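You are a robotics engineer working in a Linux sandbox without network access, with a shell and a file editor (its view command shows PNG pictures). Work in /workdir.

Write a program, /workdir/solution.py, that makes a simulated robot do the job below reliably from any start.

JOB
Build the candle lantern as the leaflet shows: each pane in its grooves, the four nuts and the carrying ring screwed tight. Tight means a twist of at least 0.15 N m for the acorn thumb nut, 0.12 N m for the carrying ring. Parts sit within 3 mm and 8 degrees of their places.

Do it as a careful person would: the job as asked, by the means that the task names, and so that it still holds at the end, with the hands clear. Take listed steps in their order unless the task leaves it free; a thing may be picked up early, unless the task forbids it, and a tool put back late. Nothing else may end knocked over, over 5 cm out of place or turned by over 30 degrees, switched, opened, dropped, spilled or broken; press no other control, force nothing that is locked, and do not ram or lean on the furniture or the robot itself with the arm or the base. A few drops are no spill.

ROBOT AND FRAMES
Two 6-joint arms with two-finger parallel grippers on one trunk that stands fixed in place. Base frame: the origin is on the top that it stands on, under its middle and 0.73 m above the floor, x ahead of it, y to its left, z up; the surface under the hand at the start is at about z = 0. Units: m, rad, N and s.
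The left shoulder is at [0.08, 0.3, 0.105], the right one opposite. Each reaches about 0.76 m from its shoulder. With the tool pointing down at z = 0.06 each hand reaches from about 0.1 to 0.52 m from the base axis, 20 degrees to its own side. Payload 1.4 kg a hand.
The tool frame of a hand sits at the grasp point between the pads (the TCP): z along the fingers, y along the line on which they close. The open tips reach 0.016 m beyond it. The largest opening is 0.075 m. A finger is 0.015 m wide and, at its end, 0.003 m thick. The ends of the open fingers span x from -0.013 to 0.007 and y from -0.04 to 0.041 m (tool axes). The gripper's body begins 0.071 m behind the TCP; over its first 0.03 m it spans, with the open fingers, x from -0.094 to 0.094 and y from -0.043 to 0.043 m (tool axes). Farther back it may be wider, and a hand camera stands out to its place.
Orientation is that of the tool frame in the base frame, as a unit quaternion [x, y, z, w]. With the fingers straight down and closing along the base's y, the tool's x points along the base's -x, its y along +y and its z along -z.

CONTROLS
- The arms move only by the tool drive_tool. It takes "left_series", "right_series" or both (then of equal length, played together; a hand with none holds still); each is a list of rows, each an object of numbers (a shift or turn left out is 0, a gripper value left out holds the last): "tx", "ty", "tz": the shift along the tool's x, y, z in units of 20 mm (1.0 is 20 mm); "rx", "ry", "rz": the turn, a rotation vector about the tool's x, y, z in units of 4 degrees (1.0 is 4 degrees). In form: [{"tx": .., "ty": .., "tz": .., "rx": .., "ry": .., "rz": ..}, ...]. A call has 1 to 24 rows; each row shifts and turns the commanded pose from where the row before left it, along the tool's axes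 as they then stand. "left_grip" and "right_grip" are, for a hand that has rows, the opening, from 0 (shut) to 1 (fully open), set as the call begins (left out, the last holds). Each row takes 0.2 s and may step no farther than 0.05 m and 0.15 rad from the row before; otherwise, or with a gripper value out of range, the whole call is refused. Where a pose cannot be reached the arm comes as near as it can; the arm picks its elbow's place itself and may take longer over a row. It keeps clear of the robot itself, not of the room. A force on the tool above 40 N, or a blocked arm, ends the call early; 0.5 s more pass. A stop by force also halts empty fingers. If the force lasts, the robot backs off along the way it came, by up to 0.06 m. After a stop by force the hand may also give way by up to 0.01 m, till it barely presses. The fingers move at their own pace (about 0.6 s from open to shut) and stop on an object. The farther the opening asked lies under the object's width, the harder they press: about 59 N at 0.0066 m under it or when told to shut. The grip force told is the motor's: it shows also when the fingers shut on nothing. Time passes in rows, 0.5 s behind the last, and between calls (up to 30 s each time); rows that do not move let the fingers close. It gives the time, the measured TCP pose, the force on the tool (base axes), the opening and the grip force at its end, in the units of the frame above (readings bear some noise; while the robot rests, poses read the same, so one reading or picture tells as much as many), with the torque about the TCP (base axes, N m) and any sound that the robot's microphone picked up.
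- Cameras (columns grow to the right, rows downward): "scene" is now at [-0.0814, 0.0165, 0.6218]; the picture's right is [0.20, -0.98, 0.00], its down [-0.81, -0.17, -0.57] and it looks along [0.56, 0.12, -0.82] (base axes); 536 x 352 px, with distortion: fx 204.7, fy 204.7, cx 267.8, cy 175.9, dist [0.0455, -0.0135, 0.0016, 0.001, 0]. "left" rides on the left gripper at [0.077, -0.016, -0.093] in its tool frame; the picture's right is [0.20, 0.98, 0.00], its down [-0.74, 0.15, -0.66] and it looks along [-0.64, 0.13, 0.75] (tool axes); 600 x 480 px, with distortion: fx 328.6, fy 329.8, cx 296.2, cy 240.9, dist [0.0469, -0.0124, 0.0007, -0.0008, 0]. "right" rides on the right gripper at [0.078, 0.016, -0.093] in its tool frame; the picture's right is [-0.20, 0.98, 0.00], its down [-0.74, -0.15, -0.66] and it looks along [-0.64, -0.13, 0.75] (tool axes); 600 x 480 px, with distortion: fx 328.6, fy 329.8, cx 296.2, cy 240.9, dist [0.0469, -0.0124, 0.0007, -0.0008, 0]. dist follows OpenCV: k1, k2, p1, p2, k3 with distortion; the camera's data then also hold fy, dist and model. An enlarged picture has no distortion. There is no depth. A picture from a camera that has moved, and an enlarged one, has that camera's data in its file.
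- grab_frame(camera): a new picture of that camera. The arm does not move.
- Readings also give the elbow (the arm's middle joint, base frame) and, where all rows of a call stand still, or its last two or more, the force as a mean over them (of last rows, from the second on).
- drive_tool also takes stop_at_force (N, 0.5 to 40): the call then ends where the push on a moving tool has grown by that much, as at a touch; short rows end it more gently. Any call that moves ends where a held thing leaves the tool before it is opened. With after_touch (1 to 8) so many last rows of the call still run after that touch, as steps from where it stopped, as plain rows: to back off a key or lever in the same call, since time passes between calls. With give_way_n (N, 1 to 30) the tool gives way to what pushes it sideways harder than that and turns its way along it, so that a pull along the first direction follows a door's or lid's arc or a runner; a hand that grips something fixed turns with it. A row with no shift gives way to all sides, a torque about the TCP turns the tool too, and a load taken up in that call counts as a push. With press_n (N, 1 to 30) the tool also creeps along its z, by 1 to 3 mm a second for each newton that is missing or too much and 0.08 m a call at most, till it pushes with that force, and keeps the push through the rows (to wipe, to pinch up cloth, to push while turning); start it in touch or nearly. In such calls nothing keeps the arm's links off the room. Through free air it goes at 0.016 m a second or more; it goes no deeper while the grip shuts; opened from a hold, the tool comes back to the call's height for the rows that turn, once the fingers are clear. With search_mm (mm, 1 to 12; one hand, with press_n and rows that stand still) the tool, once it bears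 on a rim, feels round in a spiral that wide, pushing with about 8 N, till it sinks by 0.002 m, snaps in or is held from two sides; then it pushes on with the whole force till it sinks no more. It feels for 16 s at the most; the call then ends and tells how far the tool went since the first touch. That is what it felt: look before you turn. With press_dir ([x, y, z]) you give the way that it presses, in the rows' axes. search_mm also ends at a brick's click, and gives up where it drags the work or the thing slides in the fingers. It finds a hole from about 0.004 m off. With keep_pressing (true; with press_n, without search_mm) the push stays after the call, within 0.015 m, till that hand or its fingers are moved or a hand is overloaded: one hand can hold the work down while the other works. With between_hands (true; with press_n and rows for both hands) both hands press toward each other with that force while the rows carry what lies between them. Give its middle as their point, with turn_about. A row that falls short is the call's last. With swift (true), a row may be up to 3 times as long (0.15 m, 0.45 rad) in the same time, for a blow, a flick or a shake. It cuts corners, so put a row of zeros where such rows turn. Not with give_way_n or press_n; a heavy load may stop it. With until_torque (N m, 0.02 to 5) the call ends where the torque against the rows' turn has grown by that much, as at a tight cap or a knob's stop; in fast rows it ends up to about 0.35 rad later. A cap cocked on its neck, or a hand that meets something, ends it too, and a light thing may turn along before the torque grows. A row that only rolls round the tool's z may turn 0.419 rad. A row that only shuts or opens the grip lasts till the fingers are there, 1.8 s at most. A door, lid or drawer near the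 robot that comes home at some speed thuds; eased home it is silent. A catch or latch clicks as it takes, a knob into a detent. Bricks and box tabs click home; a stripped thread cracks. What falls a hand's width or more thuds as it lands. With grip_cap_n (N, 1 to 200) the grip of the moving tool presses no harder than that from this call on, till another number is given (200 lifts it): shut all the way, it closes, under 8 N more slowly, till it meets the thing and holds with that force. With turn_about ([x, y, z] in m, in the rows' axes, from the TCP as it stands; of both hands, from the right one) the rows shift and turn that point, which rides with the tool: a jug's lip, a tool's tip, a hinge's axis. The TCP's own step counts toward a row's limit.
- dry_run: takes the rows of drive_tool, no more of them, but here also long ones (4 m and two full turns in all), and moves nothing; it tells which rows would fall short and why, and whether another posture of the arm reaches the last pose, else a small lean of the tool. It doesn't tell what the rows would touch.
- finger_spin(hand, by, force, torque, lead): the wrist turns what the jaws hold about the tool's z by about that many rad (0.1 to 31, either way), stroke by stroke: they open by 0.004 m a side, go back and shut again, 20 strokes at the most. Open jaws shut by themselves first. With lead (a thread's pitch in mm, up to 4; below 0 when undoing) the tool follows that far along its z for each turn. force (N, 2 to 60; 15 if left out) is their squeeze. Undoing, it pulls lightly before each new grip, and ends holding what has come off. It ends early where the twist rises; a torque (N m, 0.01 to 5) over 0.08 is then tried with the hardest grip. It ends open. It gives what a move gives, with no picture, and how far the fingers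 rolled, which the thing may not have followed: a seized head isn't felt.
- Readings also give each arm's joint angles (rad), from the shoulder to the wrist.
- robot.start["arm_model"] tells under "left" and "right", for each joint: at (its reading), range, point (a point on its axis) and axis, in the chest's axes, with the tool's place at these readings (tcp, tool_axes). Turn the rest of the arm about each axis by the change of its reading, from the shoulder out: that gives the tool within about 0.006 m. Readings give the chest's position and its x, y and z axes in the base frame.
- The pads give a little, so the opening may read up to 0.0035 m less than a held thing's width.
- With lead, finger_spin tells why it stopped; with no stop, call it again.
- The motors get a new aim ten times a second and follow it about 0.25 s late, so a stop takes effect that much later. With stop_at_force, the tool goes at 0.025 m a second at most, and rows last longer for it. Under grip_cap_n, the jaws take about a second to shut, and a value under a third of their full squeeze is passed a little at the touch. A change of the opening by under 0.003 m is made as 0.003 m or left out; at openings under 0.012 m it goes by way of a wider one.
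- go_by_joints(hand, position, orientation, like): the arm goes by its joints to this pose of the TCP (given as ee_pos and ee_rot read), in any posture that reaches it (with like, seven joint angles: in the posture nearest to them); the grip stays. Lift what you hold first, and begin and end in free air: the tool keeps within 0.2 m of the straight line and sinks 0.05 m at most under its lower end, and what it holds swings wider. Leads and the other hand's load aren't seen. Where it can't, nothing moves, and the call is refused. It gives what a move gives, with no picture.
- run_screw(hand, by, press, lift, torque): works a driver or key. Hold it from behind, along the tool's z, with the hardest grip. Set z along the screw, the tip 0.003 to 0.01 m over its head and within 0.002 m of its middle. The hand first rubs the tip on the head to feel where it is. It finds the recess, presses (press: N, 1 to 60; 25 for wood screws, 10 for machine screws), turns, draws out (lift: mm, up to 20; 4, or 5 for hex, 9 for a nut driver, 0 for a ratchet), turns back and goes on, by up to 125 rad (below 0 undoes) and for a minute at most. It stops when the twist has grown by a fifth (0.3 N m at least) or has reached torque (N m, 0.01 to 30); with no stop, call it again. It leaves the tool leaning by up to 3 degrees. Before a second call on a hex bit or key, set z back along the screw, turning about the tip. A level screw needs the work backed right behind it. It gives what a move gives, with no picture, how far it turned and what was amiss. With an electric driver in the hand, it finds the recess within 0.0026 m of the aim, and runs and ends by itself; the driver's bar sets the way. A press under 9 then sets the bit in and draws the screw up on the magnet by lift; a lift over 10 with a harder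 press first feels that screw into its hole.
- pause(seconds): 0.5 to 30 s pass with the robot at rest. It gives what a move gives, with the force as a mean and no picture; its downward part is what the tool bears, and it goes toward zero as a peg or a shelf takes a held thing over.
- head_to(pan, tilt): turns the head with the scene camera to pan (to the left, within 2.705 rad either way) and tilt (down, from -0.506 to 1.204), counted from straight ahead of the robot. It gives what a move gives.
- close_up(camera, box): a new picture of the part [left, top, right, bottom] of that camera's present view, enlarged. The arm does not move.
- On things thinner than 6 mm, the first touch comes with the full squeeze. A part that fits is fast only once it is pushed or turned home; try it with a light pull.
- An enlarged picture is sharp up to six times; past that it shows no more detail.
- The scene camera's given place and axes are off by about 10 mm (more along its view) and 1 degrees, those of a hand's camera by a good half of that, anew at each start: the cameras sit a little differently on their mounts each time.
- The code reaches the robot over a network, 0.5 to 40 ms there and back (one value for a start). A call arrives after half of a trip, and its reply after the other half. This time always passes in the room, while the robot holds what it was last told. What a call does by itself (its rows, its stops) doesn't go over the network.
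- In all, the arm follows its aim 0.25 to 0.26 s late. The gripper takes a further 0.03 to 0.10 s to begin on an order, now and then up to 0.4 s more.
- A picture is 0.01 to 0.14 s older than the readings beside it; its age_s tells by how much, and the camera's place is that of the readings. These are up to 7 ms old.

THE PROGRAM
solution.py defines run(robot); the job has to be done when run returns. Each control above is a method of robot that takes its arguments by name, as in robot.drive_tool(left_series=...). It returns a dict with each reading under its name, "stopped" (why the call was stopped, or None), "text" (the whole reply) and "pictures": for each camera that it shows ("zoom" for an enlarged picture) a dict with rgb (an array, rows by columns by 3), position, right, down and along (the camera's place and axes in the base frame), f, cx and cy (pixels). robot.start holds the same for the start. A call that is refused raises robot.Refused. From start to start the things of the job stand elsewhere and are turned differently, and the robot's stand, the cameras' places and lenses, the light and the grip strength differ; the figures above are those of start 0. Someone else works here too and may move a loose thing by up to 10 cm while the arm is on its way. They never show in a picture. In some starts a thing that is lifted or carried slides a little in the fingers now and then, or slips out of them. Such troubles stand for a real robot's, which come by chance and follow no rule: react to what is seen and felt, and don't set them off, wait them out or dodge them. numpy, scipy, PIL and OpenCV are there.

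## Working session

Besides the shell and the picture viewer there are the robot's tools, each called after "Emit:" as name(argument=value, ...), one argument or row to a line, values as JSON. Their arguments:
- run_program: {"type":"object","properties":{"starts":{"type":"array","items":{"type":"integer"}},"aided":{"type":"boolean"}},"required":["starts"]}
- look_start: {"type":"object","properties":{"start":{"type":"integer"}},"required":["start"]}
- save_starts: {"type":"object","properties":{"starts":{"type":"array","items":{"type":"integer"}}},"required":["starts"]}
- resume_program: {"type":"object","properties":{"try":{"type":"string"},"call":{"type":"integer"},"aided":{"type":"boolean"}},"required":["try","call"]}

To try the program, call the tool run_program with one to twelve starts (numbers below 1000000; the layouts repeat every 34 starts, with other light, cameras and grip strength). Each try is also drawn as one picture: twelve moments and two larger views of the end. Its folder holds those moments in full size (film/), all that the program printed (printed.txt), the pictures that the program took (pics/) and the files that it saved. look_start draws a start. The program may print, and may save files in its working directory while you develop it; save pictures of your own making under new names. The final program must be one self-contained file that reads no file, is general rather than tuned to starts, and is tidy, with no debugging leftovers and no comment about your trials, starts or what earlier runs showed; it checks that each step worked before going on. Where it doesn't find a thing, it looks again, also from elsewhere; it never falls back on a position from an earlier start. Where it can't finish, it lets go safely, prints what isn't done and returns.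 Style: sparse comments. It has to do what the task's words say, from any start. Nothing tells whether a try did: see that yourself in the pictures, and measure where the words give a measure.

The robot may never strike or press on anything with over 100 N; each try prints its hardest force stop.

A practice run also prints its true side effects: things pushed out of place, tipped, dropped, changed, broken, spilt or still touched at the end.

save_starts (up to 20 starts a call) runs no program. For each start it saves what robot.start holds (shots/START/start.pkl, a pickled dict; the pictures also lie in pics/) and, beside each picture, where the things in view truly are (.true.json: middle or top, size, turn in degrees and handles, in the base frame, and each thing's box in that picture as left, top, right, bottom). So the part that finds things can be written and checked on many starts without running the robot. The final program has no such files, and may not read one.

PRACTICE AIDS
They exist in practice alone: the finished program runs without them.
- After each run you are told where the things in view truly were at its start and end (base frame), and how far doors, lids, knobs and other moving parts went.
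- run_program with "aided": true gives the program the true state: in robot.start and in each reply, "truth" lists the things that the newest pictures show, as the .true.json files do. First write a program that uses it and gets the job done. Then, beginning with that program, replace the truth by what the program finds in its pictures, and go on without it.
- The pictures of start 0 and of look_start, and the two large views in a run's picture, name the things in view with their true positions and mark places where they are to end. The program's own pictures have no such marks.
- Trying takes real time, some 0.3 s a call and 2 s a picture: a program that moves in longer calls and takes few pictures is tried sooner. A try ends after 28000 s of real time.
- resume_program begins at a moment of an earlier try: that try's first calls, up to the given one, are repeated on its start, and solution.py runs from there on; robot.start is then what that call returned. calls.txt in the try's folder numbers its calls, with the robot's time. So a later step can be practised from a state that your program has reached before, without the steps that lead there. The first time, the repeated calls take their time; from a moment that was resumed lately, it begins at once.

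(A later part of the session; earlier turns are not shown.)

```bash
cd /workdir && cat src/20_shapes.py dev/log.py dev/x1.py dev/s5.py dev/r3.py
```

```text
# ------------------------------------------------------------------ shapes

NOTHING, DARK, BRASS, COPPER, STEEL, SILVER, WAX, AMBER, WOOD, PAPER = range(10)
MAX_PLANES = 14
FAR = 0.025

ROD_AT, ROD_TOP, FLOOR, RIM = 0.052, 0.157, 0.018, 0.022
POST_HALF, POST_LENGTH = 0.01, 0.125
PANE_HALF, PANE_HEIGHT = 0.0465, 0.123
ROOF_PLATE, ROOF_CAP, STUD_TOP = 0.003, 0.061, 0.073
CUP_FLOOR, CUP_TOP, PEG_TOP = 0.02, 0.036, 0.028
HOOP_AT, HOOP_RADIUS, HOOP_HALF = 0.036, 0.021, 0.0045
EAVES = FLOOR + POST_LENGTH
SEAT_HEIGHT = {"nut": EAVES + ROOF_PLATE, "ring": EAVES + ROOF_CAP}
SLOTS = [shift(0, y, 0.006) for y in (-0.063, -0.021, 0.021, 0.063)]
CORNERS = turn(Z, degrees(0, 270, 90)) @ shift(-ROD_AT, -ROD_AT)
SIDES = turn(Z, degrees(0, 270, 90)) @ shift(0, -ROD_AT)


class Shape:
    """Convex solids, the edges that can form their outline, and surface points."""

    def __init__(self, spacing=0.004, creased=False):
        self.spacing, self.creased = spacing, creased
        self.edges = np.zeros((0, 13))
        self.cones = []
        self.planes = np.zeros((0, MAX_PLANES, 4))
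        self.stuff = np.zeros(0, int)
        self.hulls = []
        self.cloud = np.zeros((0, 3))

    def solid(self, corners, stuff, outline=True, cloud=True):
        corners = np.asarray(corners, float)
        hull = ConvexHull(corners)
        planes = hull.equations[np.unique(hull.equations.round(5) + 0.0, axis=0, return_index=True)[1]]
        self.planes = np.r_[self.planes, [planes[np.arange(MAX_PLANES) % len(planes)]]]
        self.stuff = np.r_[self.stuff, stuff]
        self.hulls.append(corners)
        for i, j in zip(*np.nonzero(hull.neighbors > np.arange(len(hull.simplices))[:, None])):
            n1, n2 = hull.equations[i, :3], hull.equations[hull.neighbors[i, j], :3]
            if outline and n1 @ n2 < 0.999:
                self.line(*corners[np.delete(hull.simplices[i], j)], n1, n2, stuff)
        for a, b, c in corners[hull.simplices] if cloud else ():
            a, b, c = min(((a, b, c), (b, c, a), (c, a, b)), key=lambda p: -norm(p[1] - p[2]))
            s, t = grid(*(np.linspace(0, 1, int(norm(p - a) / 0.011) + 2) for p in (b, c)))
            self.cloud = np.r_[self.cloud, (a + np.outer(s, b - a) + np.outer(t, c - a))[s + t < 1.001]]
        self.cloud = np.unique(self.cloud.round(4), axis=0)
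        return self

    def box(self, xs, ys, zs, stuff, **options):
        return self.solid(list(itertools.product(xs, ys, zs)), stuff, **options)

    def line(self, a, b, n1, n2, stuff):
        count = max(2, int(norm(b - a) / self.spacing))
        t = (np.arange(count) + 0.5) / count
        rest = np.tile(np.r_[unit(b - a), n1, n2, stuff], (count, 1))
        self.edges = np.r_[self.edges, np.c_[a + np.outer(t, b - a), rest]]

    def lathe(self, profile, stuff, T=np.eye(4), outline=True, hollow=False):
        """A turned body; the profile is (radius, height) in mm, with the material on its left."""
        p = np.array(profile, float) * MM
        step = np.diff(p, axis=0)
        normal = unit(np.c_[step[:, 1], -step[:, 0]])

        def circle(r, z, count):
            a = 2 * PI * np.arange(count) / count
            return np.c_[r * np.cos(a), r * np.sin(a), np.full(count, z)]

        for (r0, z0), (r1, z1), n in zip(p, p[1:], normal):
            if z1 > z0 and not hollow:
                self.solid(apply(T, np.r_[circle(r0, z0, 12), circle(r1, z1, 12)]), stuff, False, False)
            if z1 > z0 and outline:
                self.cones.append((T, r0, z0, r1, z1, n, stuff))
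            for t in np.linspace(0, 1, int(np.hypot(r1 - r0, z1 - z0) / 0.008) + 2)[1:]:
                r = r0 + t * (r1 - r0)
                self.cloud = np.r_[self.cloud, apply(T, circle(r, z0 + t * (z1 - z0), int(r * 700) + 3))]
        for (r, z), n1, n2 in zip(p[1:], normal, normal[1:]):
            if outline and n1[0] * n2[1] - n1[1] * n2[0] > 0:
                count = max(12, int(2 * PI * r / self.spacing))
                parts = [np.cross([0, 0, 1], circle(1, 0, count)), circle(*n1, count), circle(*n2, count)]
                rows = [apply(T, circle(r, z, count))] + [v @ T[:3, :3].T for v in parts] + [np.full(count, stuff)]
                self.edges = np.r_[self.edges, np.column_stack(rows)]
        return self

    def outline(self, eye):
        """Rows of point, tangent, outward direction and material (none for a crease), as seen from the eye."""
        e = self.edges
        facing = np.array([np.sum(unit(eye - e[:, :3]) * e[:, k:k + 3], 1) for k in (6, 9)])
        crease = self.creased & (facing > 0.1).all(0)
        rows = [np.c_[e[:, :6], e[:, 6:9] + e[:, 9:12], e[:, 12] * ~crease][crease | (facing.prod(0) < 0)]]
        for T, r0, z0, r1, z1, n, stuff in self.cones:
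            x, y, z = T[:3, :3].T @ (eye - T[:3, 3])
            cosine = (n[0] * r0 + n[1] * (z0 - z)) / (n[0] * np.hypot(x, y) + 1e-9)
            count = int(np.hypot(r1 - r0, z1 - z0) / self.spacing + 0.6)
            if abs(cosine) < 1 and count:
                t = np.tile((np.arange(count) + 0.5) / count, 2)
                a = np.arctan2(y, x) + np.repeat([-1, 1], count) * np.arccos(cosine)
                r, c, s, one = r0 + t * (r1 - r0), np.cos(a), np.sin(a), np.ones(2 * count)
                along = unit(np.c_[(r1 - r0) * c, (r1 - r0) * s, (z1 - z0) * one])
                out = np.c_[n[0] * c, n[0] * s, n[1] * one]
                point = apply(T, np.c_[r * c, r * s, z0 + t * (z1 - z0)])
                rows.append(np.c_[point, along @ T[:3, :3].T, out @ T[:3, :3].T, stuff * one])
        return np.vstack(rows)

    def corners(self):
        points = np.vstack(self.hulls)
        return points[ConvexHull(points).vertices]

    def core(self):
        """The middle of the largest solid of the main material."""
        main = [hull for hull, stuff in zip(self.hulls, self.stuff) if stuff == self.stuff[0]]
        return max(main, key=lambda hull: ConvexHull(hull).volume).mean(0)

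    def field(self):
        low, high = self.corners.min(0) - FAR - 0.003, self.corners.max(0) + FAR + 0.003
        cell = (np.prod(high - low) / 4e5) ** (1 / 3)
        x, y, z = np.meshgrid(*(np.arange(a, b + cell, cell, np.float32) for a, b in zip(low, high)),
                              indexing="ij", sparse=True)
        values = FAR
        for planes in self.planes.astype(np.float32):
            heights = (a * x + b * y + (c * z + d) for a, b, c, d in np.unique(planes, axis=0))
            values = np.minimum(values, functools.reduce(np.maximum, heights))
        return low, cell, values.astype(np.float16)

    def distance(self, points):
        low, cell, values = self.field
        index = np.clip(np.rint((points - low) / cell).astype(np.int32), 0, np.array(values.shape, np.int32) - 1)
        return values[index[..., 0], index[..., 1], index[..., 2]].astype(float)

    def nearest(self, poses, points):
        """For each pose of the shape, its distance from the points, up to FAR."""
        centre = (self.corners.min(0) + self.corners.max(0)) / 2
        radius = norm(self.corners - centre).max() + FAR
        out = np.full(len(poses), FAR)
        for first in range(0, len(poses), 150):
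            T = poses[first:first + 150]
            centres = T[:, :3, :3] @ centre + T[:, :3, 3]
            near = points[np.all((points > centres.min(0) - radius) & (points < centres.max(0) + radius), 1)]
            i, j = np.nonzero(cdist(centres, near, "sqeuclidean") < radius ** 2)
            if len(i):
                local = np.einsum("kji,kj->ki", T[i, :3, :3], near[j] - T[i, :3, 3])
                starts = np.flatnonzero(np.diff(i, prepend=-1))
                out[first + i[starts]] = np.minimum.reduceat(self.distance(local), starts)
        return out


def base_shape():
    s = Shape(0.005).box((-0.0658, 0.0658), (-0.0658, 0.0658), (0.01, RIM), DARK)
    s.lathe([(4, 18), (4, 26), (2.8, 28), (0, 28)], DARK, outline=False)
    for T in CORNERS:
        s.spacing = 0.008
        s.lathe([(2.75, 18), (2.75, 144)], STEEL, T)
        s.spacing = 0.002
        s.lathe([(2.95, 144), (2.95, 155.8), (1.75, 157), (0, 157)], SILVER, T)
    return s


def post_shape(grooved):
    s = Shape(0.003, creased=True).box((-POST_HALF, POST_HALF), (-POST_HALF, POST_HALF), (0, POST_LENGTH), DARK)
    if grooved:
        s.edges = s.edges[(s.edges[:, :2].max(1) < 0.0099) | (abs(s.edges[:, :2]).min(1) > 0.003)]
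        notch = np.array([(10, -2.5, 0), (5, -2.5, 0), (5, 2.5, 0), (10, 2.5, 0)]) * MM
        bore = apply(turn(Z, degrees(0, 360, 60)), [(0.0036, 0, 0)])[:, 0]
        for z, up in ((0, (0, 0, -1)), (POST_LENGTH, (0, 0, 1))):
            for corners in (notch, notch[:, [Y, X, Z]], bore):
                for a, b in zip(corners + [0, 0, z], corners[1:] + [0, 0, z]):
                    s.line(a, b, up, up, DARK)
        s.spacing = 0.006
        for a in np.r_[notch[::3], notch[::3, [Y, X, Z]]]:
            s.line(a, a + [0, 0, POST_LENGTH], *[np.rint(a / POST_HALF)] * 2, DARK)
    return s


def roof_shape():
    s = Shape().box((-0.066, 0.066), (-0.066, 0.066), (0, ROOF_PLATE), COPPER)
    s.lathe([(49, 3), (17.2, 36), (17.2, 58), (20, 58), (20, 61), (0, 61)], COPPER)
    s.spacing = 0.002
    return s.lathe([(2.8, 61), (2.8, 72), (1.8, 73), (0, 73)], SILVER)


def ring_shape():
    s = Shape(0.002).lathe([(0, 0), (13, 0), (13, 12), (7, 18), (0, 18)], DARK)
    hoop = shift(z=HOOP_AT) @ turn(X, PI / 2)
    s.lathe([(18, -4.5), (21, -4.5), (21, 4.5), (15.5, 4.5), (15.5, -4.5), (18, -4.5)], DARK, hoop, hollow=True)
    for k in range(8):
        corners = [(r * np.cos(a), r * np.sin(a), z) for r in (0.016, 0.021) for a in (k * PI / 4, (k + 1) * PI / 4)
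                   for z in (-HOOP_HALF, HOOP_HALF)]
        s.solid(apply(hoop, corners), DARK, False, False)
    return s


def finger_shape(side):
    """The pad lies at y = 0. Each level gives z, the x of the two edges and the thickness."""
    levels = np.array([(16, 4.8, -5.8, 2.3), (14, 5.7, -7.8, 2.6), (6, 5.9, -15.3, 3.9), (-12, 6.1, -28.6, 6.8),
                       (-24, 6.3, -36.6, 11.4), (-55, 6.3, -90, 28), (-71, 6.3, -95, 28)]) * MM
    s = Shape(0.0015)
    for pair in zip(levels, levels[1:]):
        s.solid([(x, side * (y + 0.00033), z) for z, *xs, thick in pair for x in xs for y in (0, thick)], DARK)
    z, lengthwise = s.edges[:, 2], abs(s.edges[:, 5]) > 0.3
    s.edges = s.edges[(lengthwise | (z > 0.0159)) & (z > -0.023)]
    return s


def plain(*boxes):
    s = Shape()
    for box in boxes:
        s.box(*(np.array(box).reshape(3, 2) * MM), DARK, outline=False)
    return s


def strut(s, a, b, half):
    corners = [np.add(end, d) for end in (a, b) for d in itertools.product((-half, half), repeat=3)]
    return s.solid(corners, DARK, outline=False)


def hand_shape(side):
    s = plain((-94, 7, -43, 43, -90, -71), (-94, -70, -20, 20, -110, -90))
    s.lathe([(30, -196), (30, -90)], DARK, shift(-0.044), outline=False)
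    camera = 0.083, -0.017 * side, -0.104
    return strut(strut(s, camera, camera, 0.016), (-0.02, 0, -0.118), (0.07, -0.015 * side, -0.108), 0.005)


FINGERS = {side: finger_shape(side) for side in (1, -1)}
HANDS = {side: hand_shape(side) for side in (1, -1)}
ARM_LINKS = {1: plain((-32, 32, -38, 38, -32, 298)),
             2: plain((-90, -30, -36, 36, -20, 277), (-60, 34, -48, 48, -34, 34)),
             3: plain((-35, 35, -40, 40, -35, 40), (-90, 40, -35, 35, 40, 108))}
PEDESTAL = plain((-45, 50, -48, 48, -105, 35), (-38, 38, -112, 112, -105, -100))
# The mast and the pedestal with the margins that the controller keeps from them.
MAST = strut(Shape(), (-0.012, 0, 0.01), (-0.13, 0, 0.62), 0.048)
FENCE = plain((-53, 58, -58, 58, -105, 42), (-58, 58, -132, 132, -105, -78))
SHAPES = {
    "base": base_shape(),
    "socket": Shape(0.002).lathe([(0, 0), (13, 0), (13, 17), (27, 17), (27, 20), (21, 20), (21, 36), (0, 36)], BRASS),
    "candle": Shape(0.003).lathe([(0, 0), (15.6, 0), (17.4, 2), (17.4, 62), (15.6, 64), (0, 64)], WAX)
    .lathe([(1, 64), (1, 72)], DARK, outline=False),
    "post": post_shape(False),
    "grooved post": post_shape(True),
    "pane": Shape().box((-PANE_HALF, PANE_HALF), (-0.0015, 0.0015), (0, PANE_HEIGHT), AMBER),
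    "rack": Shape(0.006).box((-0.06, 0.06), (-0.085, 0.085), (0, 0.03), WOOD),
    "roof": roof_shape(),
    "nut": Shape(0.0012).lathe([(0, 0), (9.05, 0), (9.05, 5), (11.05, 7), (11.05, 19.3), (6.1, 26), (2.5, 28.7),
                                (0, 29)], BRASS),
    "ring": ring_shape(),
}
import pickle, time, sys
np.set_printoptions(precision=2, suppress=True, linewidth=220)
np.set_printoptions(legacy='1.25')
QUIET = ["settle", "guess", "sight", "mount", "parked", "pano"]; T0 = time.time(); NLOG = [0]; ROBOT = [None]; BAD = [2]
def say(*a, **k):
    with open("log.txt", "a") as f: print(*a, file=f)
def mmdeg(x): return np.r_[x[:3] * 1000, x[3:] / DEG]
def overlay(fit, view):
    im = (255 * (view.rgb / 255) ** 0.7).astype(np.uint8)
    for t in fit.traces:
        if t.view is view:
            for p, a, f in zip(t.uv, t.agreement(), t.faint): cv2.circle(im, tuple(np.round(p * 4).astype(int)), 3, (0, 255, 255 * int(f)) if a else (255, 0, 255 * int(f)), -1, cv2.LINE_AA, 2)
    return im
def log(*a, fit=None, views=None, keep=True, done=None):
    if done: checkpoint(done, a[1]); a += (" ".join(f"{n[:2]}{len(done.seated(n))}" for n in STEPS),)
    if a[0] == 'TROUBLE':
        print(*a, ROBOT[0].n); BAD[0] -= 1
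        if BAD[0] < 0: say(*a); raise SystemError('too many')
    NLOG[0] += 1
    if a[0] not in QUIET or (fit is not None and keep): say(f"[{NLOG[0]} c{ROBOT[0].n if ROBOT[0] else 0} {time.time() - T0:.0f}s cpu{time.process_time():.0f}]", *[round(float(x), 3) if isinstance(x, (float, np.floating)) else x for x in a], flush=True)
    if fit is not None and keep:
        views = views or list(dict.fromkeys(t.view for t in fit.traces))
        if views:
            ims = [overlay(fit, v) for v in views]; h = max(i.shape[0] for i in ims)
            cv2.imwrite(f"L{NLOG[0]:04d}_{a[0].replace(' ', '_')}.jpg", np.hstack([np.pad(i, ((0, h - i.shape[0]), (0, 0), (0, 0))) for i in ims])[..., ::-1])
class Spy:
    def __init__(s, robot): s.r = robot; s.n = 0; s.start = robot.start; s.Refused = robot.Refused; s.truth = robot.start.get("truth") or []; s.last = robot.start; ROBOT[0] = s
    def __getattr__(s, k):
        if k.startswith("__"): raise AttributeError(k)
        def call(**kw):
            r = getattr(s.r, k)(**kw); s.n += 1; s.last = r
            if r.get("truth") and r.get("pictures"): s.truth = r["truth"]
            if r.get("stopped") or "reach" in r["text"] or "sound" in r["text"].lower(): say("   !!", s.n, k, r.get("stopped"), [l for l in r["text"].split("\n") if "reach" in l or "sound" in l.lower()], flush=True)
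            return r
        return call
KINDS = dict(base="base", socket="socket", candle="wax", post="post", pane="pane", roof="roof", nut="nut", ring="ring")
def kind_of(t): return [k for k, w in KINDS.items() if w in t["name"].split()][0]
def truth_pose(t):
    k = kind_of(t); x, y, z = t["centre"]; yaw = t.get("yaw", 0) * DEG
    if k == "post": return flat(x, y, yaw + PI / 2, z) @ turn(Y, PI / 2) @ shift(z=-POST_LENGTH / 2)
    return flat(x, y, yaw, 0.006 if k == "pane" else 0)
class _P(pickle.Pickler):
    def persistent_id(s, o):
        if isinstance(o, Spy): return ("robot",)
        if isinstance(o, type) and globals().get(o.__name__) is o and o.__module__ == Frame.__module__: return ("cls", o.__name__)
        if isinstance(o, Shape):
            for n, v in globals().items():
                if v is o: return ("g", n)
                if isinstance(v, dict) and n.isupper():
                    for k, w in v.items():
                        if w is o: return ("d", n, k)
class _U(pickle.Unpickler):
    def persistent_load(s, p): return ROBOT[0] if p[0] == "robot" else globals()[p[1]] if p[0] != "d" else globals()[p[1]][p[2]]
def checkpoint(b, name):
    with open(f"ck_{ROBOT[0].n}.pkl", "wb") as f: _P(f).dump(b)
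def restore(run, call):
    ROBOT[0].n = call
    with open(f"/workdir/runs/{run}/ck_{call}.pkl", "rb") as f: return _U(f).load()
def guarded(f):
    def run(robot):
        import traceback
        try: f(Spy(robot))
        except Exception: print(''.join(l for l in traceback.format_exc().splitlines(True) if l.strip() and l.strip()[0] not in '~^')[-350:])
    return run
View.__getstate__ = lambda s: {k: v for k, v in s.__dict__.items() if k != "tones"}
DUMP = [False]; _fit_init = Fit.__init__
def _dumping(s, views, groups, free, others=(), *a, **kw):
    if DUMP[0] and views[0].size[0] <= 600:
        with open(f"F{NLOG[0] + 1:04d}.pkl", "wb") as f: _P(f).dump((views, groups, free, list(others)))
    _fit_init(s, views, groups, free, others, *a, **kw)
Fit.__init__ = _dumping
def load_fit(path):
    with open(path, "rb") as f: return _U(f).load()
@guarded
def run(robot):
    BAD[0] = 99
    b = Builder(robot); b.prepare()
    rng = np.random.default_rng(int(abs(b.base.T[0, 3]) * 1e6))
    for name, count in (("pane", 4), ("nut", 4), ("ring", 1), ("candle", 1), ("socket", 1)):
        for i, part in enumerate(b.loose(name)[:count]):
            try:
                choice = max(b.beginnings(part), key=lambda c: c.ease.max()); arm = choice.arm
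                k = np.argmax(np.minimum(choice.ease, 0.9) + 0.1 * rng.random(len(choice.ease)))
                if choice.ease[k] < 0.3: continue
                part.put(choice.poses[k]); before = part.pose
                b.pick(arm, part, HOLDS[name].grips[k])
                heights = np.linspace(0, 0.14, 29)
                way = eased(arm, above(arm.commanded, heights), arm.commanded[2, 3], ramp(heights, 0.026, HOVER))
                good = (b.ease(arm, way[:, None], arm.gap, ()) > 0.2) | (heights < 0.031)
                way = way[np.cumprod(good, dtype=bool)]
                n = min(len(way) - 1, rng.integers(6, 12))
                arm.follow(way[:n], 0.4)
                if name != "pane" and (name != "nut" or i > 0):
                    H = arm.commanded; way = (shift(*H[:3, 3]) @ turn(Z, yaw_of(H)) @ turn(Y, 0.9 * (1 if H[2, 2] < -0.9 else -1) * 0.6) @ turn(Z, -yaw_of(H)) @ shift(*-H[:3, 3]) @ H)[None]
                    way = above(way, 0.03); arm.glide(way[0]); way = above(way[0], np.linspace(0, 0.02, 5)); n = 0
                tilt = np.arccos(np.clip(abs(part.pose[2, 2]), 0, 1)) / DEG; z = part.pose[2, 3]
                gap = arm.gap + 0.005; arm.unload()
                arm.follow(way[n:], 0.4, gap=gap)
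                b.things.remove(part) if name != "pane" else part.put(before)
                b.park(arm); robot.grab_frame(camera="scene")
                near = sorted((t for t in robot.truth if kind_of_safe(t) == name), key=lambda t: norm(np.array(t["centre"][:2]) - before[:2, 3]))[:1]
                print(name, round(z * 1000), round(tilt), [(np.round((np.array(t["centre"]) - before[:3, 3] * [1, 1, 0]) * 1000).astype(int).tolist(), t["tilt"]) for t in near])
            except Trouble as t:
                say("TROUBLE", t)
                for arm in b.arms:
                    if arm.load: arm.unload()
                    b.rise(arm, 0.1)
    for arm in b.arms: b.park(arm)
    view = b.panorama(); robot.grab_frame(camera="scene")
    with open("drop.pkl", "wb") as f: _P(f).dump((b, view, robot.truth))
def kind_of_safe(t):
    try: return None if "rack" in t["name"] else kind_of(t)
    except IndexError: return None
import sys, glob; sys.path.insert(0, ".")
exec(open("lib.py").read()); exec(open("dev/log.py").read())
class R: pass
ROBOT[0] = R()
ims = []
for s in (0, 2, 3, 5, 9, 10):
    b, view, truth = load_fit(f"runs/041_start{s}/drop.pkl")
    uv = view.project(np.array([(0.08, 0.45, 0), (0.08, -0.5, 0), (0.6, 0, 0.05)])); 
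    im = view.rgb[int(uv[2, 1]):int(uv[0, 1]), max(0, int(uv[0, 0]) + 60):int(uv[1, 0])]
    cv2.imwrite(f"/tmp/d{s}.png", im[..., ::-1]); print(s, im.shape)
@guarded
def run(robot):
    DUMP[0] = False; BAD[0] = 4
    b = Builder(robot); b.prepare()
    log("calibrated", b.misses, b.base.T[:2, 3], yaw_of(b.base.T) / DEG)
    checkpoint(b, "prepared"); DUMP[0] = True
    b.build()
    print("FINISHED", robot.n)
```

```bash
cd /workdir && cat src/10_geom.py src/30_vision.py
```

```text
"""Builds the candle lantern: socket, candle, posts, panes, roof, nuts, ring.

Every part has a shape model whose outline is fitted to the pictures. The arms
are calibrated against the lantern base, and each part is lined up by sight
before it is lowered into its place.
"""
import functools
import itertools
import os

os.environ.setdefault("OMP_NUM_THREADS", "1")
os.environ.setdefault("OPENBLAS_NUM_THREADS", "1")

import cv2
import numpy as np
from scipy.sparse.csgraph import dijkstra
from scipy.spatial import ConvexHull
from scipy.spatial.distance import cdist
from scipy.spatial.transform import Rotation

cv2.setNumThreads(1)
PI = np.pi
DEG = PI / 180
MM = 0.001
X, Y, Z = 0, 1, 2


class Trouble(Exception):
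    """A step did not work out."""


# ---------------------------------------------------------------- geometry

def turn(axis, angle):
    angle = np.asarray(angle, float)
    T = np.zeros(angle.shape + (4, 4))
    i, j = (axis + 1) % 3, (axis + 2) % 3
    T[..., axis, axis] = T[..., 3, 3] = 1
    T[..., i, i] = T[..., j, j] = np.cos(angle)
    T[..., j, i] = np.sin(angle)
    T[..., i, j] = -T[..., j, i]
    return T


def shift(x=0.0, y=0.0, z=0.0):
    v = np.stack(np.broadcast_arrays(x, y, z), -1)
    T = np.tile(np.eye(4), v.shape[:-1] + (1, 1))
    T[..., :3, 3] = v
    return T


def inv(T):
    out = np.zeros_like(T)
    out[..., :3, :3] = np.swapaxes(T[..., :3, :3], -1, -2)
    out[..., :3, 3:] = -out[..., :3, :3] @ T[..., :3, 3:]
    out[..., 3, 3] = 1
    return out


def apply(T, points):
    return np.asarray(points) @ np.swapaxes(T[..., :3, :3], -1, -2) + (T[..., None, :3, 3] if T.ndim > 2 else T[:3, 3])


def from_twist(x):
    x = np.asarray(x, float)
    T = shift(x[..., 0], x[..., 1], x[..., 2])
    T[..., :3, :3] = Rotation.from_rotvec(x[..., 3:].reshape(-1, 3)).as_matrix().reshape(x.shape[:-1] + (3, 3))
    return T


def to_twist(T):
    turns = Rotation.from_matrix(T[..., :3, :3].reshape(-1, 3, 3)).as_rotvec()
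    return np.concatenate([T[..., :3, 3], turns.reshape(T.shape[:-2] + (3,))], -1)


def between(A, B, t):
    """Poses on the straight way from A to B."""
    return A @ from_twist(np.multiply.outer(t, to_twist(inv(A) @ B)))


def flat(x, y, yaw=0.0, z=0.0):
    return shift(x, y, z) @ turn(Z, yaw)


def yaw_of(T):
    return np.arctan2(T[..., 1, 0], T[..., 0, 0])


def lean_of(T):
    return np.arccos(np.clip(T[..., 2, 2], -1, 1))


def wrap(angle, period=2 * PI):
    return (angle + period / 2) % period - period / 2


def norm(v):
    return np.sqrt(np.sum(np.square(v), -1))


def unit(v):
    return v / (norm(v)[..., None] + 1e-12)


def ramp(value, low, high):
    return np.clip((value - low) / (high - low), 0, 1)


def grid(*axes):
    return [a.ravel() for a in np.meshgrid(*axes, indexing="ij")]


def degrees(first, last, step):
    return np.arange(first, last + step / 2, step) * DEG


def spread(x, y, z, rx, ry, rz):
    """Standard deviations of a pose, given in mm and degrees."""
    return np.array([x * MM, y * MM, z * MM, rx * DEG, ry * DEG, rz * DEG])


def tool(heading, tilt):
    """Fingers tilted from straight down toward the heading, closing level."""
    return turn(Z, heading) @ turn(Y, PI - np.asarray(tilt))


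class Frame:
    def __init__(self, name, T=None, parent=None, shape=None):
        self.name, self.parent, self.shape = name, parent, shape
        self.T = np.eye(4) if T is None else T

    @property
    def pose(self):
        return self.T if self.parent is None else self.parent.pose @ self.T

    def put(self, pose):
        self.T = pose if self.parent is None else inv(self.parent.pose) @ pose

    def attach(self, parent):
        pose = self.pose
        self.parent = parent
        self.put(pose)

    def under(self, frame):
        return self is frame or (self.parent is not None and self.parent.under(frame))
# ------------------------------------------------------------------ vision

# Which way brightness and warmth change when leaving a material for the background.
CONTRAST = np.zeros((10, 3))
CONTRAST[DARK] = 1, 0, 0
CONTRAST[[BRASS, COPPER, AMBER]] = 0, -1, 0
CONTRAST[[STEEL, SILVER]] = 0, 1, 0


class View:
    """A picture and the frame of the camera that took it."""

    def __init__(self, picture, frame):
        self.frame, self.rgb = frame, picture["rgb"]
        self.size = np.array(self.rgb.shape[1::-1])
        self.f = np.array([picture["f"], picture.get("fy", picture["f"])])
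        self.centre = np.array([picture["cx"], picture["cy"]])
        self.dist = np.array(picture.get("dist", np.zeros(5)), float)
        self.told = shift(*picture["position"])
        axes = np.column_stack([picture[k] for k in ("right", "down", "along")])
        self.told[:3, :3] = Rotation.from_matrix(axes).as_matrix()

    def tones(self):
        r, g, b = np.moveaxis(cv2.GaussianBlur(self.rgb.astype(np.float32) ** 2, (0, 0), 0.7), 2, 0)
        return np.dstack([(r + g + b) / 3, r - b, (r + b) / 2 - g])

    def bright(self):
        return np.percentile(self.tones[::8, ::8, 0], 80)

    def pixel(self, local):
        p = local[..., :2] / np.maximum(local[..., 2:], 1e-3)
        k1, k2, p1, p2, _ = self.dist
        x, y = p[..., 0], p[..., 1]
        r2 = np.minimum(x * x + y * y, 3)
        scale = 1 + k1 * r2 + k2 * r2 * r2
        return np.stack([x * scale + 2 * p1 * x * y + p2 * (r2 + 2 * x * x),
                         y * scale + 2 * p2 * x * y + p1 * (r2 + 2 * y * y)], -1) * self.f + self.centre

    def project(self, points):
        return self.pixel(apply(inv(self.frame.pose), points))

    def inside(self, uv, border=3):
        return np.all((uv > border) & (uv < self.size - 1 - border), -1)

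    def on_level(self, uv, z):
        """Where the rays through these pixels meet the height z."""
        matrix = np.array([[self.f[0], 0, self.centre[0]], [0, self.f[1], self.centre[1]], [0, 0, 1]])
        p = cv2.undistortPoints(np.asarray(uv, float).reshape(-1, 1, 2), matrix, self.dist)[:, 0]
        T = self.frame.pose
        ray = np.c_[p, np.ones(len(p))] @ T[:3, :3].T
        return T[:3, 3] + ray * ((z - T[2, 3]) / np.minimum(ray[:, 2], -1e-3))[:, None]

    def sample(self, uv, image=None):
        image = self.tones if image is None else image
        rows = uv.reshape(-1, uv.shape[-2], 2).astype(np.float32)
        parts = [cv2.remap(image, rows[k:k + 30000], None, cv2.INTER_LINEAR, borderMode=cv2.BORDER_REPLICATE)
                 for k in range(0, len(rows), 30000)]
        return np.concatenate(parts).reshape(uv.shape[:-1] + image.shape[2:])


class Solids:
    """The convex solids of some frames, for casting rays."""

    def __init__(self, frames, wider=(), clear=AMBER):
        planes, stuff = [np.zeros((0, MAX_PLANES, 4))], [np.zeros(0, int)]
        for f in frames:
            planes.append(f.shape.planes @ inv(f.pose) - [0, 0, 0, 0.0015 * (f in wider)])
            stuff.append(f.shape.stuff)
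        self.planes, self.stuff = np.concatenate(planes).astype(np.float32), np.concatenate(stuff)
        self.planes, self.stuff = self.planes[self.stuff != clear], self.stuff[self.stuff != clear]

    def cast(self, eye, points):
        """Distance to the first solid on each ray through the points, and its material."""
        if not len(self.planes) or not len(points):
            return np.full(len(points), np.inf), np.zeros(len(points), int)
        planes = self.planes.transpose(1, 0, 2)
        height = (planes[..., :3] @ eye.astype(np.float32) + planes[..., 3])[..., None]
        slope = planes[..., :3] @ unit(points - eye).T.astype(np.float32)
        slope[slope == 0] = 1e-9
        t = -height / slope
        enter, leave = np.where(slope < 0, t, -1).max(0), np.where(slope > 0, t, 9).min(0)
        enter = np.where((enter < leave) & (enter > 0.02), enter, np.inf)
        first = enter.min(0)
        return first, np.where(np.isfinite(first), self.stuff[enter.argmin(0)], NOTHING)


def visible_outline(body, eye, solids, margin=0.0012):
    """The body's outline rows that nothing hides, the contrast that each should show, and which may be too faint."""
    T = body.pose
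    rows = body.shape.outline(apply(inv(T), eye))
    points = apply(T, rows[:, :3])
    across = unit(np.cross(rows[:, 3:6] @ T[:3, :3].T, points - eye))
    across[np.sum(across * (rows[:, 6:9] @ T[:3, :3].T), 1) < 0] *= -1
    depth, stuff = norm(points - eye), rows[:, 9].astype(int)
    inner, front = solids.cast(eye, points - 0.3 * margin * across)
    outer, behind = solids.cast(eye, points + margin * across)
    free = ((inner > depth - 0.001) | ((front == stuff) & (inner > depth - 0.03))) & (outer > depth - 0.001)
    contrast = np.where((behind == DARK)[:, None], [-1, 0, 0], CONTRAST[stuff])
    contrast[(behind >= DARK) & ((stuff != DARK) == (behind != DARK))] = 0
    crease = (stuff == NOTHING) & (np.minimum(inner, outer) > depth - 0.012) & (front <= DARK) & (behind <= DARK)
    faint = crease | ((behind == DARK) & (stuff == DARK) & (outer > depth + 0.015))
    keep = crease | (free & (stuff != NOTHING) & ((behind != stuff) | faint))
    contrast[crease] = 0
    return rows[keep], contrast[keep], faint[keep]


class Trace:
    """The outline of one body in one view, and where the picture shows it."""

    def __init__(self, view, body, solids):
        self.view, self.body = view, body
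        self.rows, self.contrast, self.faint = visible_outline(body, view.frame.pose[:3, 3], solids)
        self.project()
        keep = view.inside(self.uv, 4) & (self.depth > 0.03)
        self.rows, self.contrast, self.faint = self.rows[keep], self.contrast[keep], self.faint[keep]
        self.project()

    def project(self):
        view, T = self.view, self.body.pose
        self.points = apply(T, self.rows[:, :3])
        camera = view.frame.pose
        local = apply(inv(camera), self.points)
        R = camera[:3, :3].T @ T[:3, :3]
        self.uv, self.depth = view.pixel(local), local[:, 2]
        self.along = unit(view.pixel(local + 1e-4 * self.rows[:, 3:6] @ R.T) - self.uv)
        self.across = self.along[:, ::-1] * [-1, 1]
        outward = view.pixel(local + 1e-4 * self.rows[:, 6:9] @ R.T) - self.uv
        self.across *= np.where(np.sum(self.across * outward, 1) < 0, -1, 1)[:, None]
        n = self.across * view.f / np.maximum(local[:, 2:], 1e-3)
        self.slope = np.c_[n, -np.sum(n * local[:, :2], 1) / np.maximum(self.depth, 1e-3)] @ camera[:3, :3].T
        self.sigma = np.hypot(0.4, 0.12 * MM * norm(self.slope))

    def jacobian(self, frames):
        """Pixels across the outline for each twist of each frame."""
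        blocks = []
        for f in frames:
            T = f.pose
            a = self.slope @ T[:3, :3] * (self.body.under(f) - self.view.frame.under(f))
            blocks.append(np.c_[a, np.cross(apply(inv(T), self.points), a)])
        return np.hstack(blocks)

    def strength(self, offsets, one_edge=False):
        """Edge strength from 0 to 1 at these evenly spaced offsets across the outline."""
        step = offsets[..., 1:2] - offsets[..., :1]
        reach = np.maximum(0.9, step)[..., None] * self.across[:, None]
        uv = self.uv[:, None] + offsets[..., None] * self.across[:, None]
        side = (1 + self.sigma)[:, None, None] * self.along[:, None]
        outer, inner = (sum(self.view.sample(uv + k * side + r) for k in (-1, 0, 1)) / 3 for r in (reach, -reach))
        change, mean = outer - inner, (outer + inner) / 2
        if one_edge:
            mean = mean.mean(1, keepdims=True)
        level = mean[..., :1] + 900
        change[..., 1:] = 70 / level * (change[..., 1:] - change[..., :1] * mean[..., 1:] / level)
        change[..., :1] *= 8 / level ** 0.75
        size = norm(change) * np.where(np.sum(change * self.contrast[:, None], 2) < 0, 0.2, 1)
        return size ** 2 / (size ** 2 + 14 ** 2), size

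    def likeness(self, offsets):
        """Edge strength, with less credit where a dark part would look pale."""
        within = self.view.sample(self.uv[:, None] + (offsets[:, None] - 3) * self.across[:, None])[..., 0]
        pale = ramp(within / self.view.bright, 0.35, 0.7) * (self.rows[:, 9:] == DARK)
        return (1 - 0.4 * pale) * self.strength(np.tile(offsets, (len(self.uv), 1)))[0]

    def match(self, middle, width):
        """Finds the nearest strong edge within width sigmas of the middle."""
        t = np.linspace(-1, 1, 2 * int(2.5 * width) + 3)
        offsets = np.reshape(middle, (-1, 1)) + (width + 1) * self.sigma[:, None] * t
        sure, size = self.strength(offsets, one_edge=True)
        peak = (size[:, 1:-1] >= size[:, :-2]) & (size[:, 1:-1] > size[:, 2:])
        k = np.argmax(peak * size[:, 1:-1] * np.exp(-1.2 * t[1:-1] ** 2), 1)
        i = np.arange(len(k))
        a, b, c = (size[i, k + j] for j in range(3))
        fine = np.clip(0.5 * (a - c) / np.minimum(a - 2 * b + c, -1e-6), -0.5, 0.5)
        offset = offsets[i, k + 1] + fine * (offsets[:, 1] - offsets[:, 0])
        self.found = self.uv + offset[:, None] * self.across
        self.sure = sure[i, k + 1] * peak[i, k]

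    def miss(self):
        return np.sum((self.found - self.uv) * self.across, 1) / self.sigma

    def weight(self, width):
        share = min(1, 30 / max(1, self.sure.sum()))
        return share * self.sure / (1 + (self.miss() / width) ** 2) ** 2

    def agreement(self):
        return (self.sure > 0.3) & (abs(self.miss()) < 2.5)


def rough_offsets(traces, frames, sigmas, rng):
    """Searches the uncertain poses for the one whose outline lies best on the picture's edges."""
    J = np.vstack([t.jacobian(frames) for t in traces]) * sigmas
    U, S, _ = np.linalg.svd(J, full_matrices=False)
    modes = (U * S)[:, :6]
    reach = min(3 * np.percentile(norm(modes), 80) + 3, 150)
    offsets = np.linspace(-reach, reach, int(min(2 * reach, 100)) + 1)
    step = offsets[1] - offsets[0]
    table = np.vstack([t.likeness(offsets) for t in traces]).astype(np.float32)
    table -= 0.7 * cv2.blur(table, (15, 1))
    leverage = np.cumsum(np.sum(U[:, :6] ** 2 * np.minimum(1, abs(modes).max(0)), 1))
    use = np.searchsorted(leverage, (np.arange(160) + 0.5) / 160 * leverage[-1])
    best, scale = np.zeros((1, modes.shape[1])), 1.1
    for count, keep in ((900, 10), (60, 6), (70, 4), (70, 2), (90, 1)):
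        x = (best[:, None] + scale * rng.normal(size=(len(best), count, modes.shape[1]))).reshape(-1, modes.shape[1])
        x = np.r_[best, x]
        blur = max(0.6, 0.2 * scale * np.median(norm(modes)) / step)
        smooth = np.pad(cv2.GaussianBlur(table[use], (0, 1), blur), ((0, 0), (1, 1)))
        index = np.clip(np.rint((x @ modes[use].T + reach) / step) + 1, 0, len(offsets) + 1).astype(int)
        score = smooth[np.arange(len(use)), index].mean(1)
        score -= 0.012 * abs(score.max()) * np.sum(x * x, 1)
        best, scale = x[np.argsort(-score)[:keep]], scale * 0.42
    return np.split(modes @ best[0], np.cumsum([len(t.uv) for t in traces])[:-1])


class Fit:
    """Moves the free frames so that the bodies' outlines match the views.

    groups: lists of bodies that are searched for together; free: {frame: standard deviations};
    searches: how widely to search in each try, as long as the match is poor.
    """

    def __init__(self, views, groups, free, others=(), searches=(1, 1, 2.5, 0.5, 1.5, 0.5)):
        self.frames = list(free)
        self.sigmas = np.concatenate([free[f] for f in self.frames])
        self.before = [f.T for f in self.frames]
        self.x, self.traces = np.zeros(len(self.sigmas)), []
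        results = []
        for k, scale in enumerate(searches):
            if k % 2 == 0:
                self.move(0 * self.x)
            self.descend(views, groups, others, scale, np.random.default_rng(k))
            qualities = [self.quality(*g) for g in groups]
            results.append((np.mean(qualities) - 0.002 * self.x @ self.x, self.x, self.traces, self.covariance))
            if min(qualities) > 0.84:
                break
        _, x, self.traces, self.covariance = max(results, key=lambda result: result[0])
        self.move(x)

    def descend(self, views, groups, others, scale, rng):
        bodies = [b for g in groups for b in g]
        blockers = [f for f in others if f not in bodies]
        for round_, width in enumerate((4, 4, 3, 2.5, 2.5)):
            if round_ in (0, 2):
                solids = Solids(bodies + blockers, blockers)
                self.traces = [t for t in (Trace(v, b, solids) for v in views for b in bodies) if len(t.uv) > 3]
            middles = {}
            for view, group in itertools.product(views, groups) if round_ == 0 else ():
                some = [t for t in self.traces if t.view is view and t.body in group]
                if sum(len(t.uv) for t in some) > 12:
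                    middles.update(zip(some, rough_offsets(some, self.frames, scale * self.sigmas, rng)))
            for t in self.traces:
                t.match(middles.get(t, 0), width)
            for tolerance in (30, 8, 3) if middles else (width, 2):
                self.solve(tolerance)

    def solve(self, tolerance):
        A, b = np.eye(len(self.x)), -self.x
        for t in self.traces:
            J = t.jacobian(self.frames) * self.sigmas / t.sigma[:, None]
            weighted = J.T * t.weight(tolerance)
            A, b = A + weighted @ J, b + weighted @ t.miss()
        self.covariance = np.linalg.inv(A) * np.outer(self.sigmas, self.sigmas)
        self.move(self.x + np.linalg.solve(A, b))

    def move(self, x):
        self.x = x
        for f, T, twist in zip(self.frames, self.before, (x * self.sigmas).reshape(-1, 6)):
            f.T = T @ from_twist(twist)
        for t in self.traces:
            t.project()

    def undo(self, *frames):
        for f, T in zip(self.frames, self.before):
            if f in frames or not frames:
                f.T = T

    def quality(self, *bodies, view=None):
        """The share of the expected outline that the pictures show."""
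        some = [t for t in self.traces if t.body in bodies and view in (None, t.view)]
        return sum(t.agreement().sum() for t in some) / (sum((t.agreement() | ~t.faint).sum() for t in some) + 4)

    def doubt(self, body, other, point):
        """The level direction in which a point of the body is least certain relative to the other, and by how much."""
        blocks = []
        for f in self.frames:
            a = f.pose[:2, :3] * (body.under(f) - other.under(f))
            blocks.append(np.c_[a, np.cross(apply(inv(f.pose), point), a)])
        values, vectors = np.linalg.eigh(np.hstack(blocks) @ self.covariance @ np.hstack(blocks).T)
        return np.sqrt(values[1]), np.r_[vectors[:, 1], 0]

    def information(self, view, *bodies):
        """What the view tells about the pose of its camera relative to the bodies."""
        A = np.zeros((6, 6))
        for t in self.traces:
            if t.view is view and t.body in bodies:
                J = t.jacobian([view.frame]) / t.sigma[:, None]
                A += J.T * t.weight(2) @ J
        return A
```

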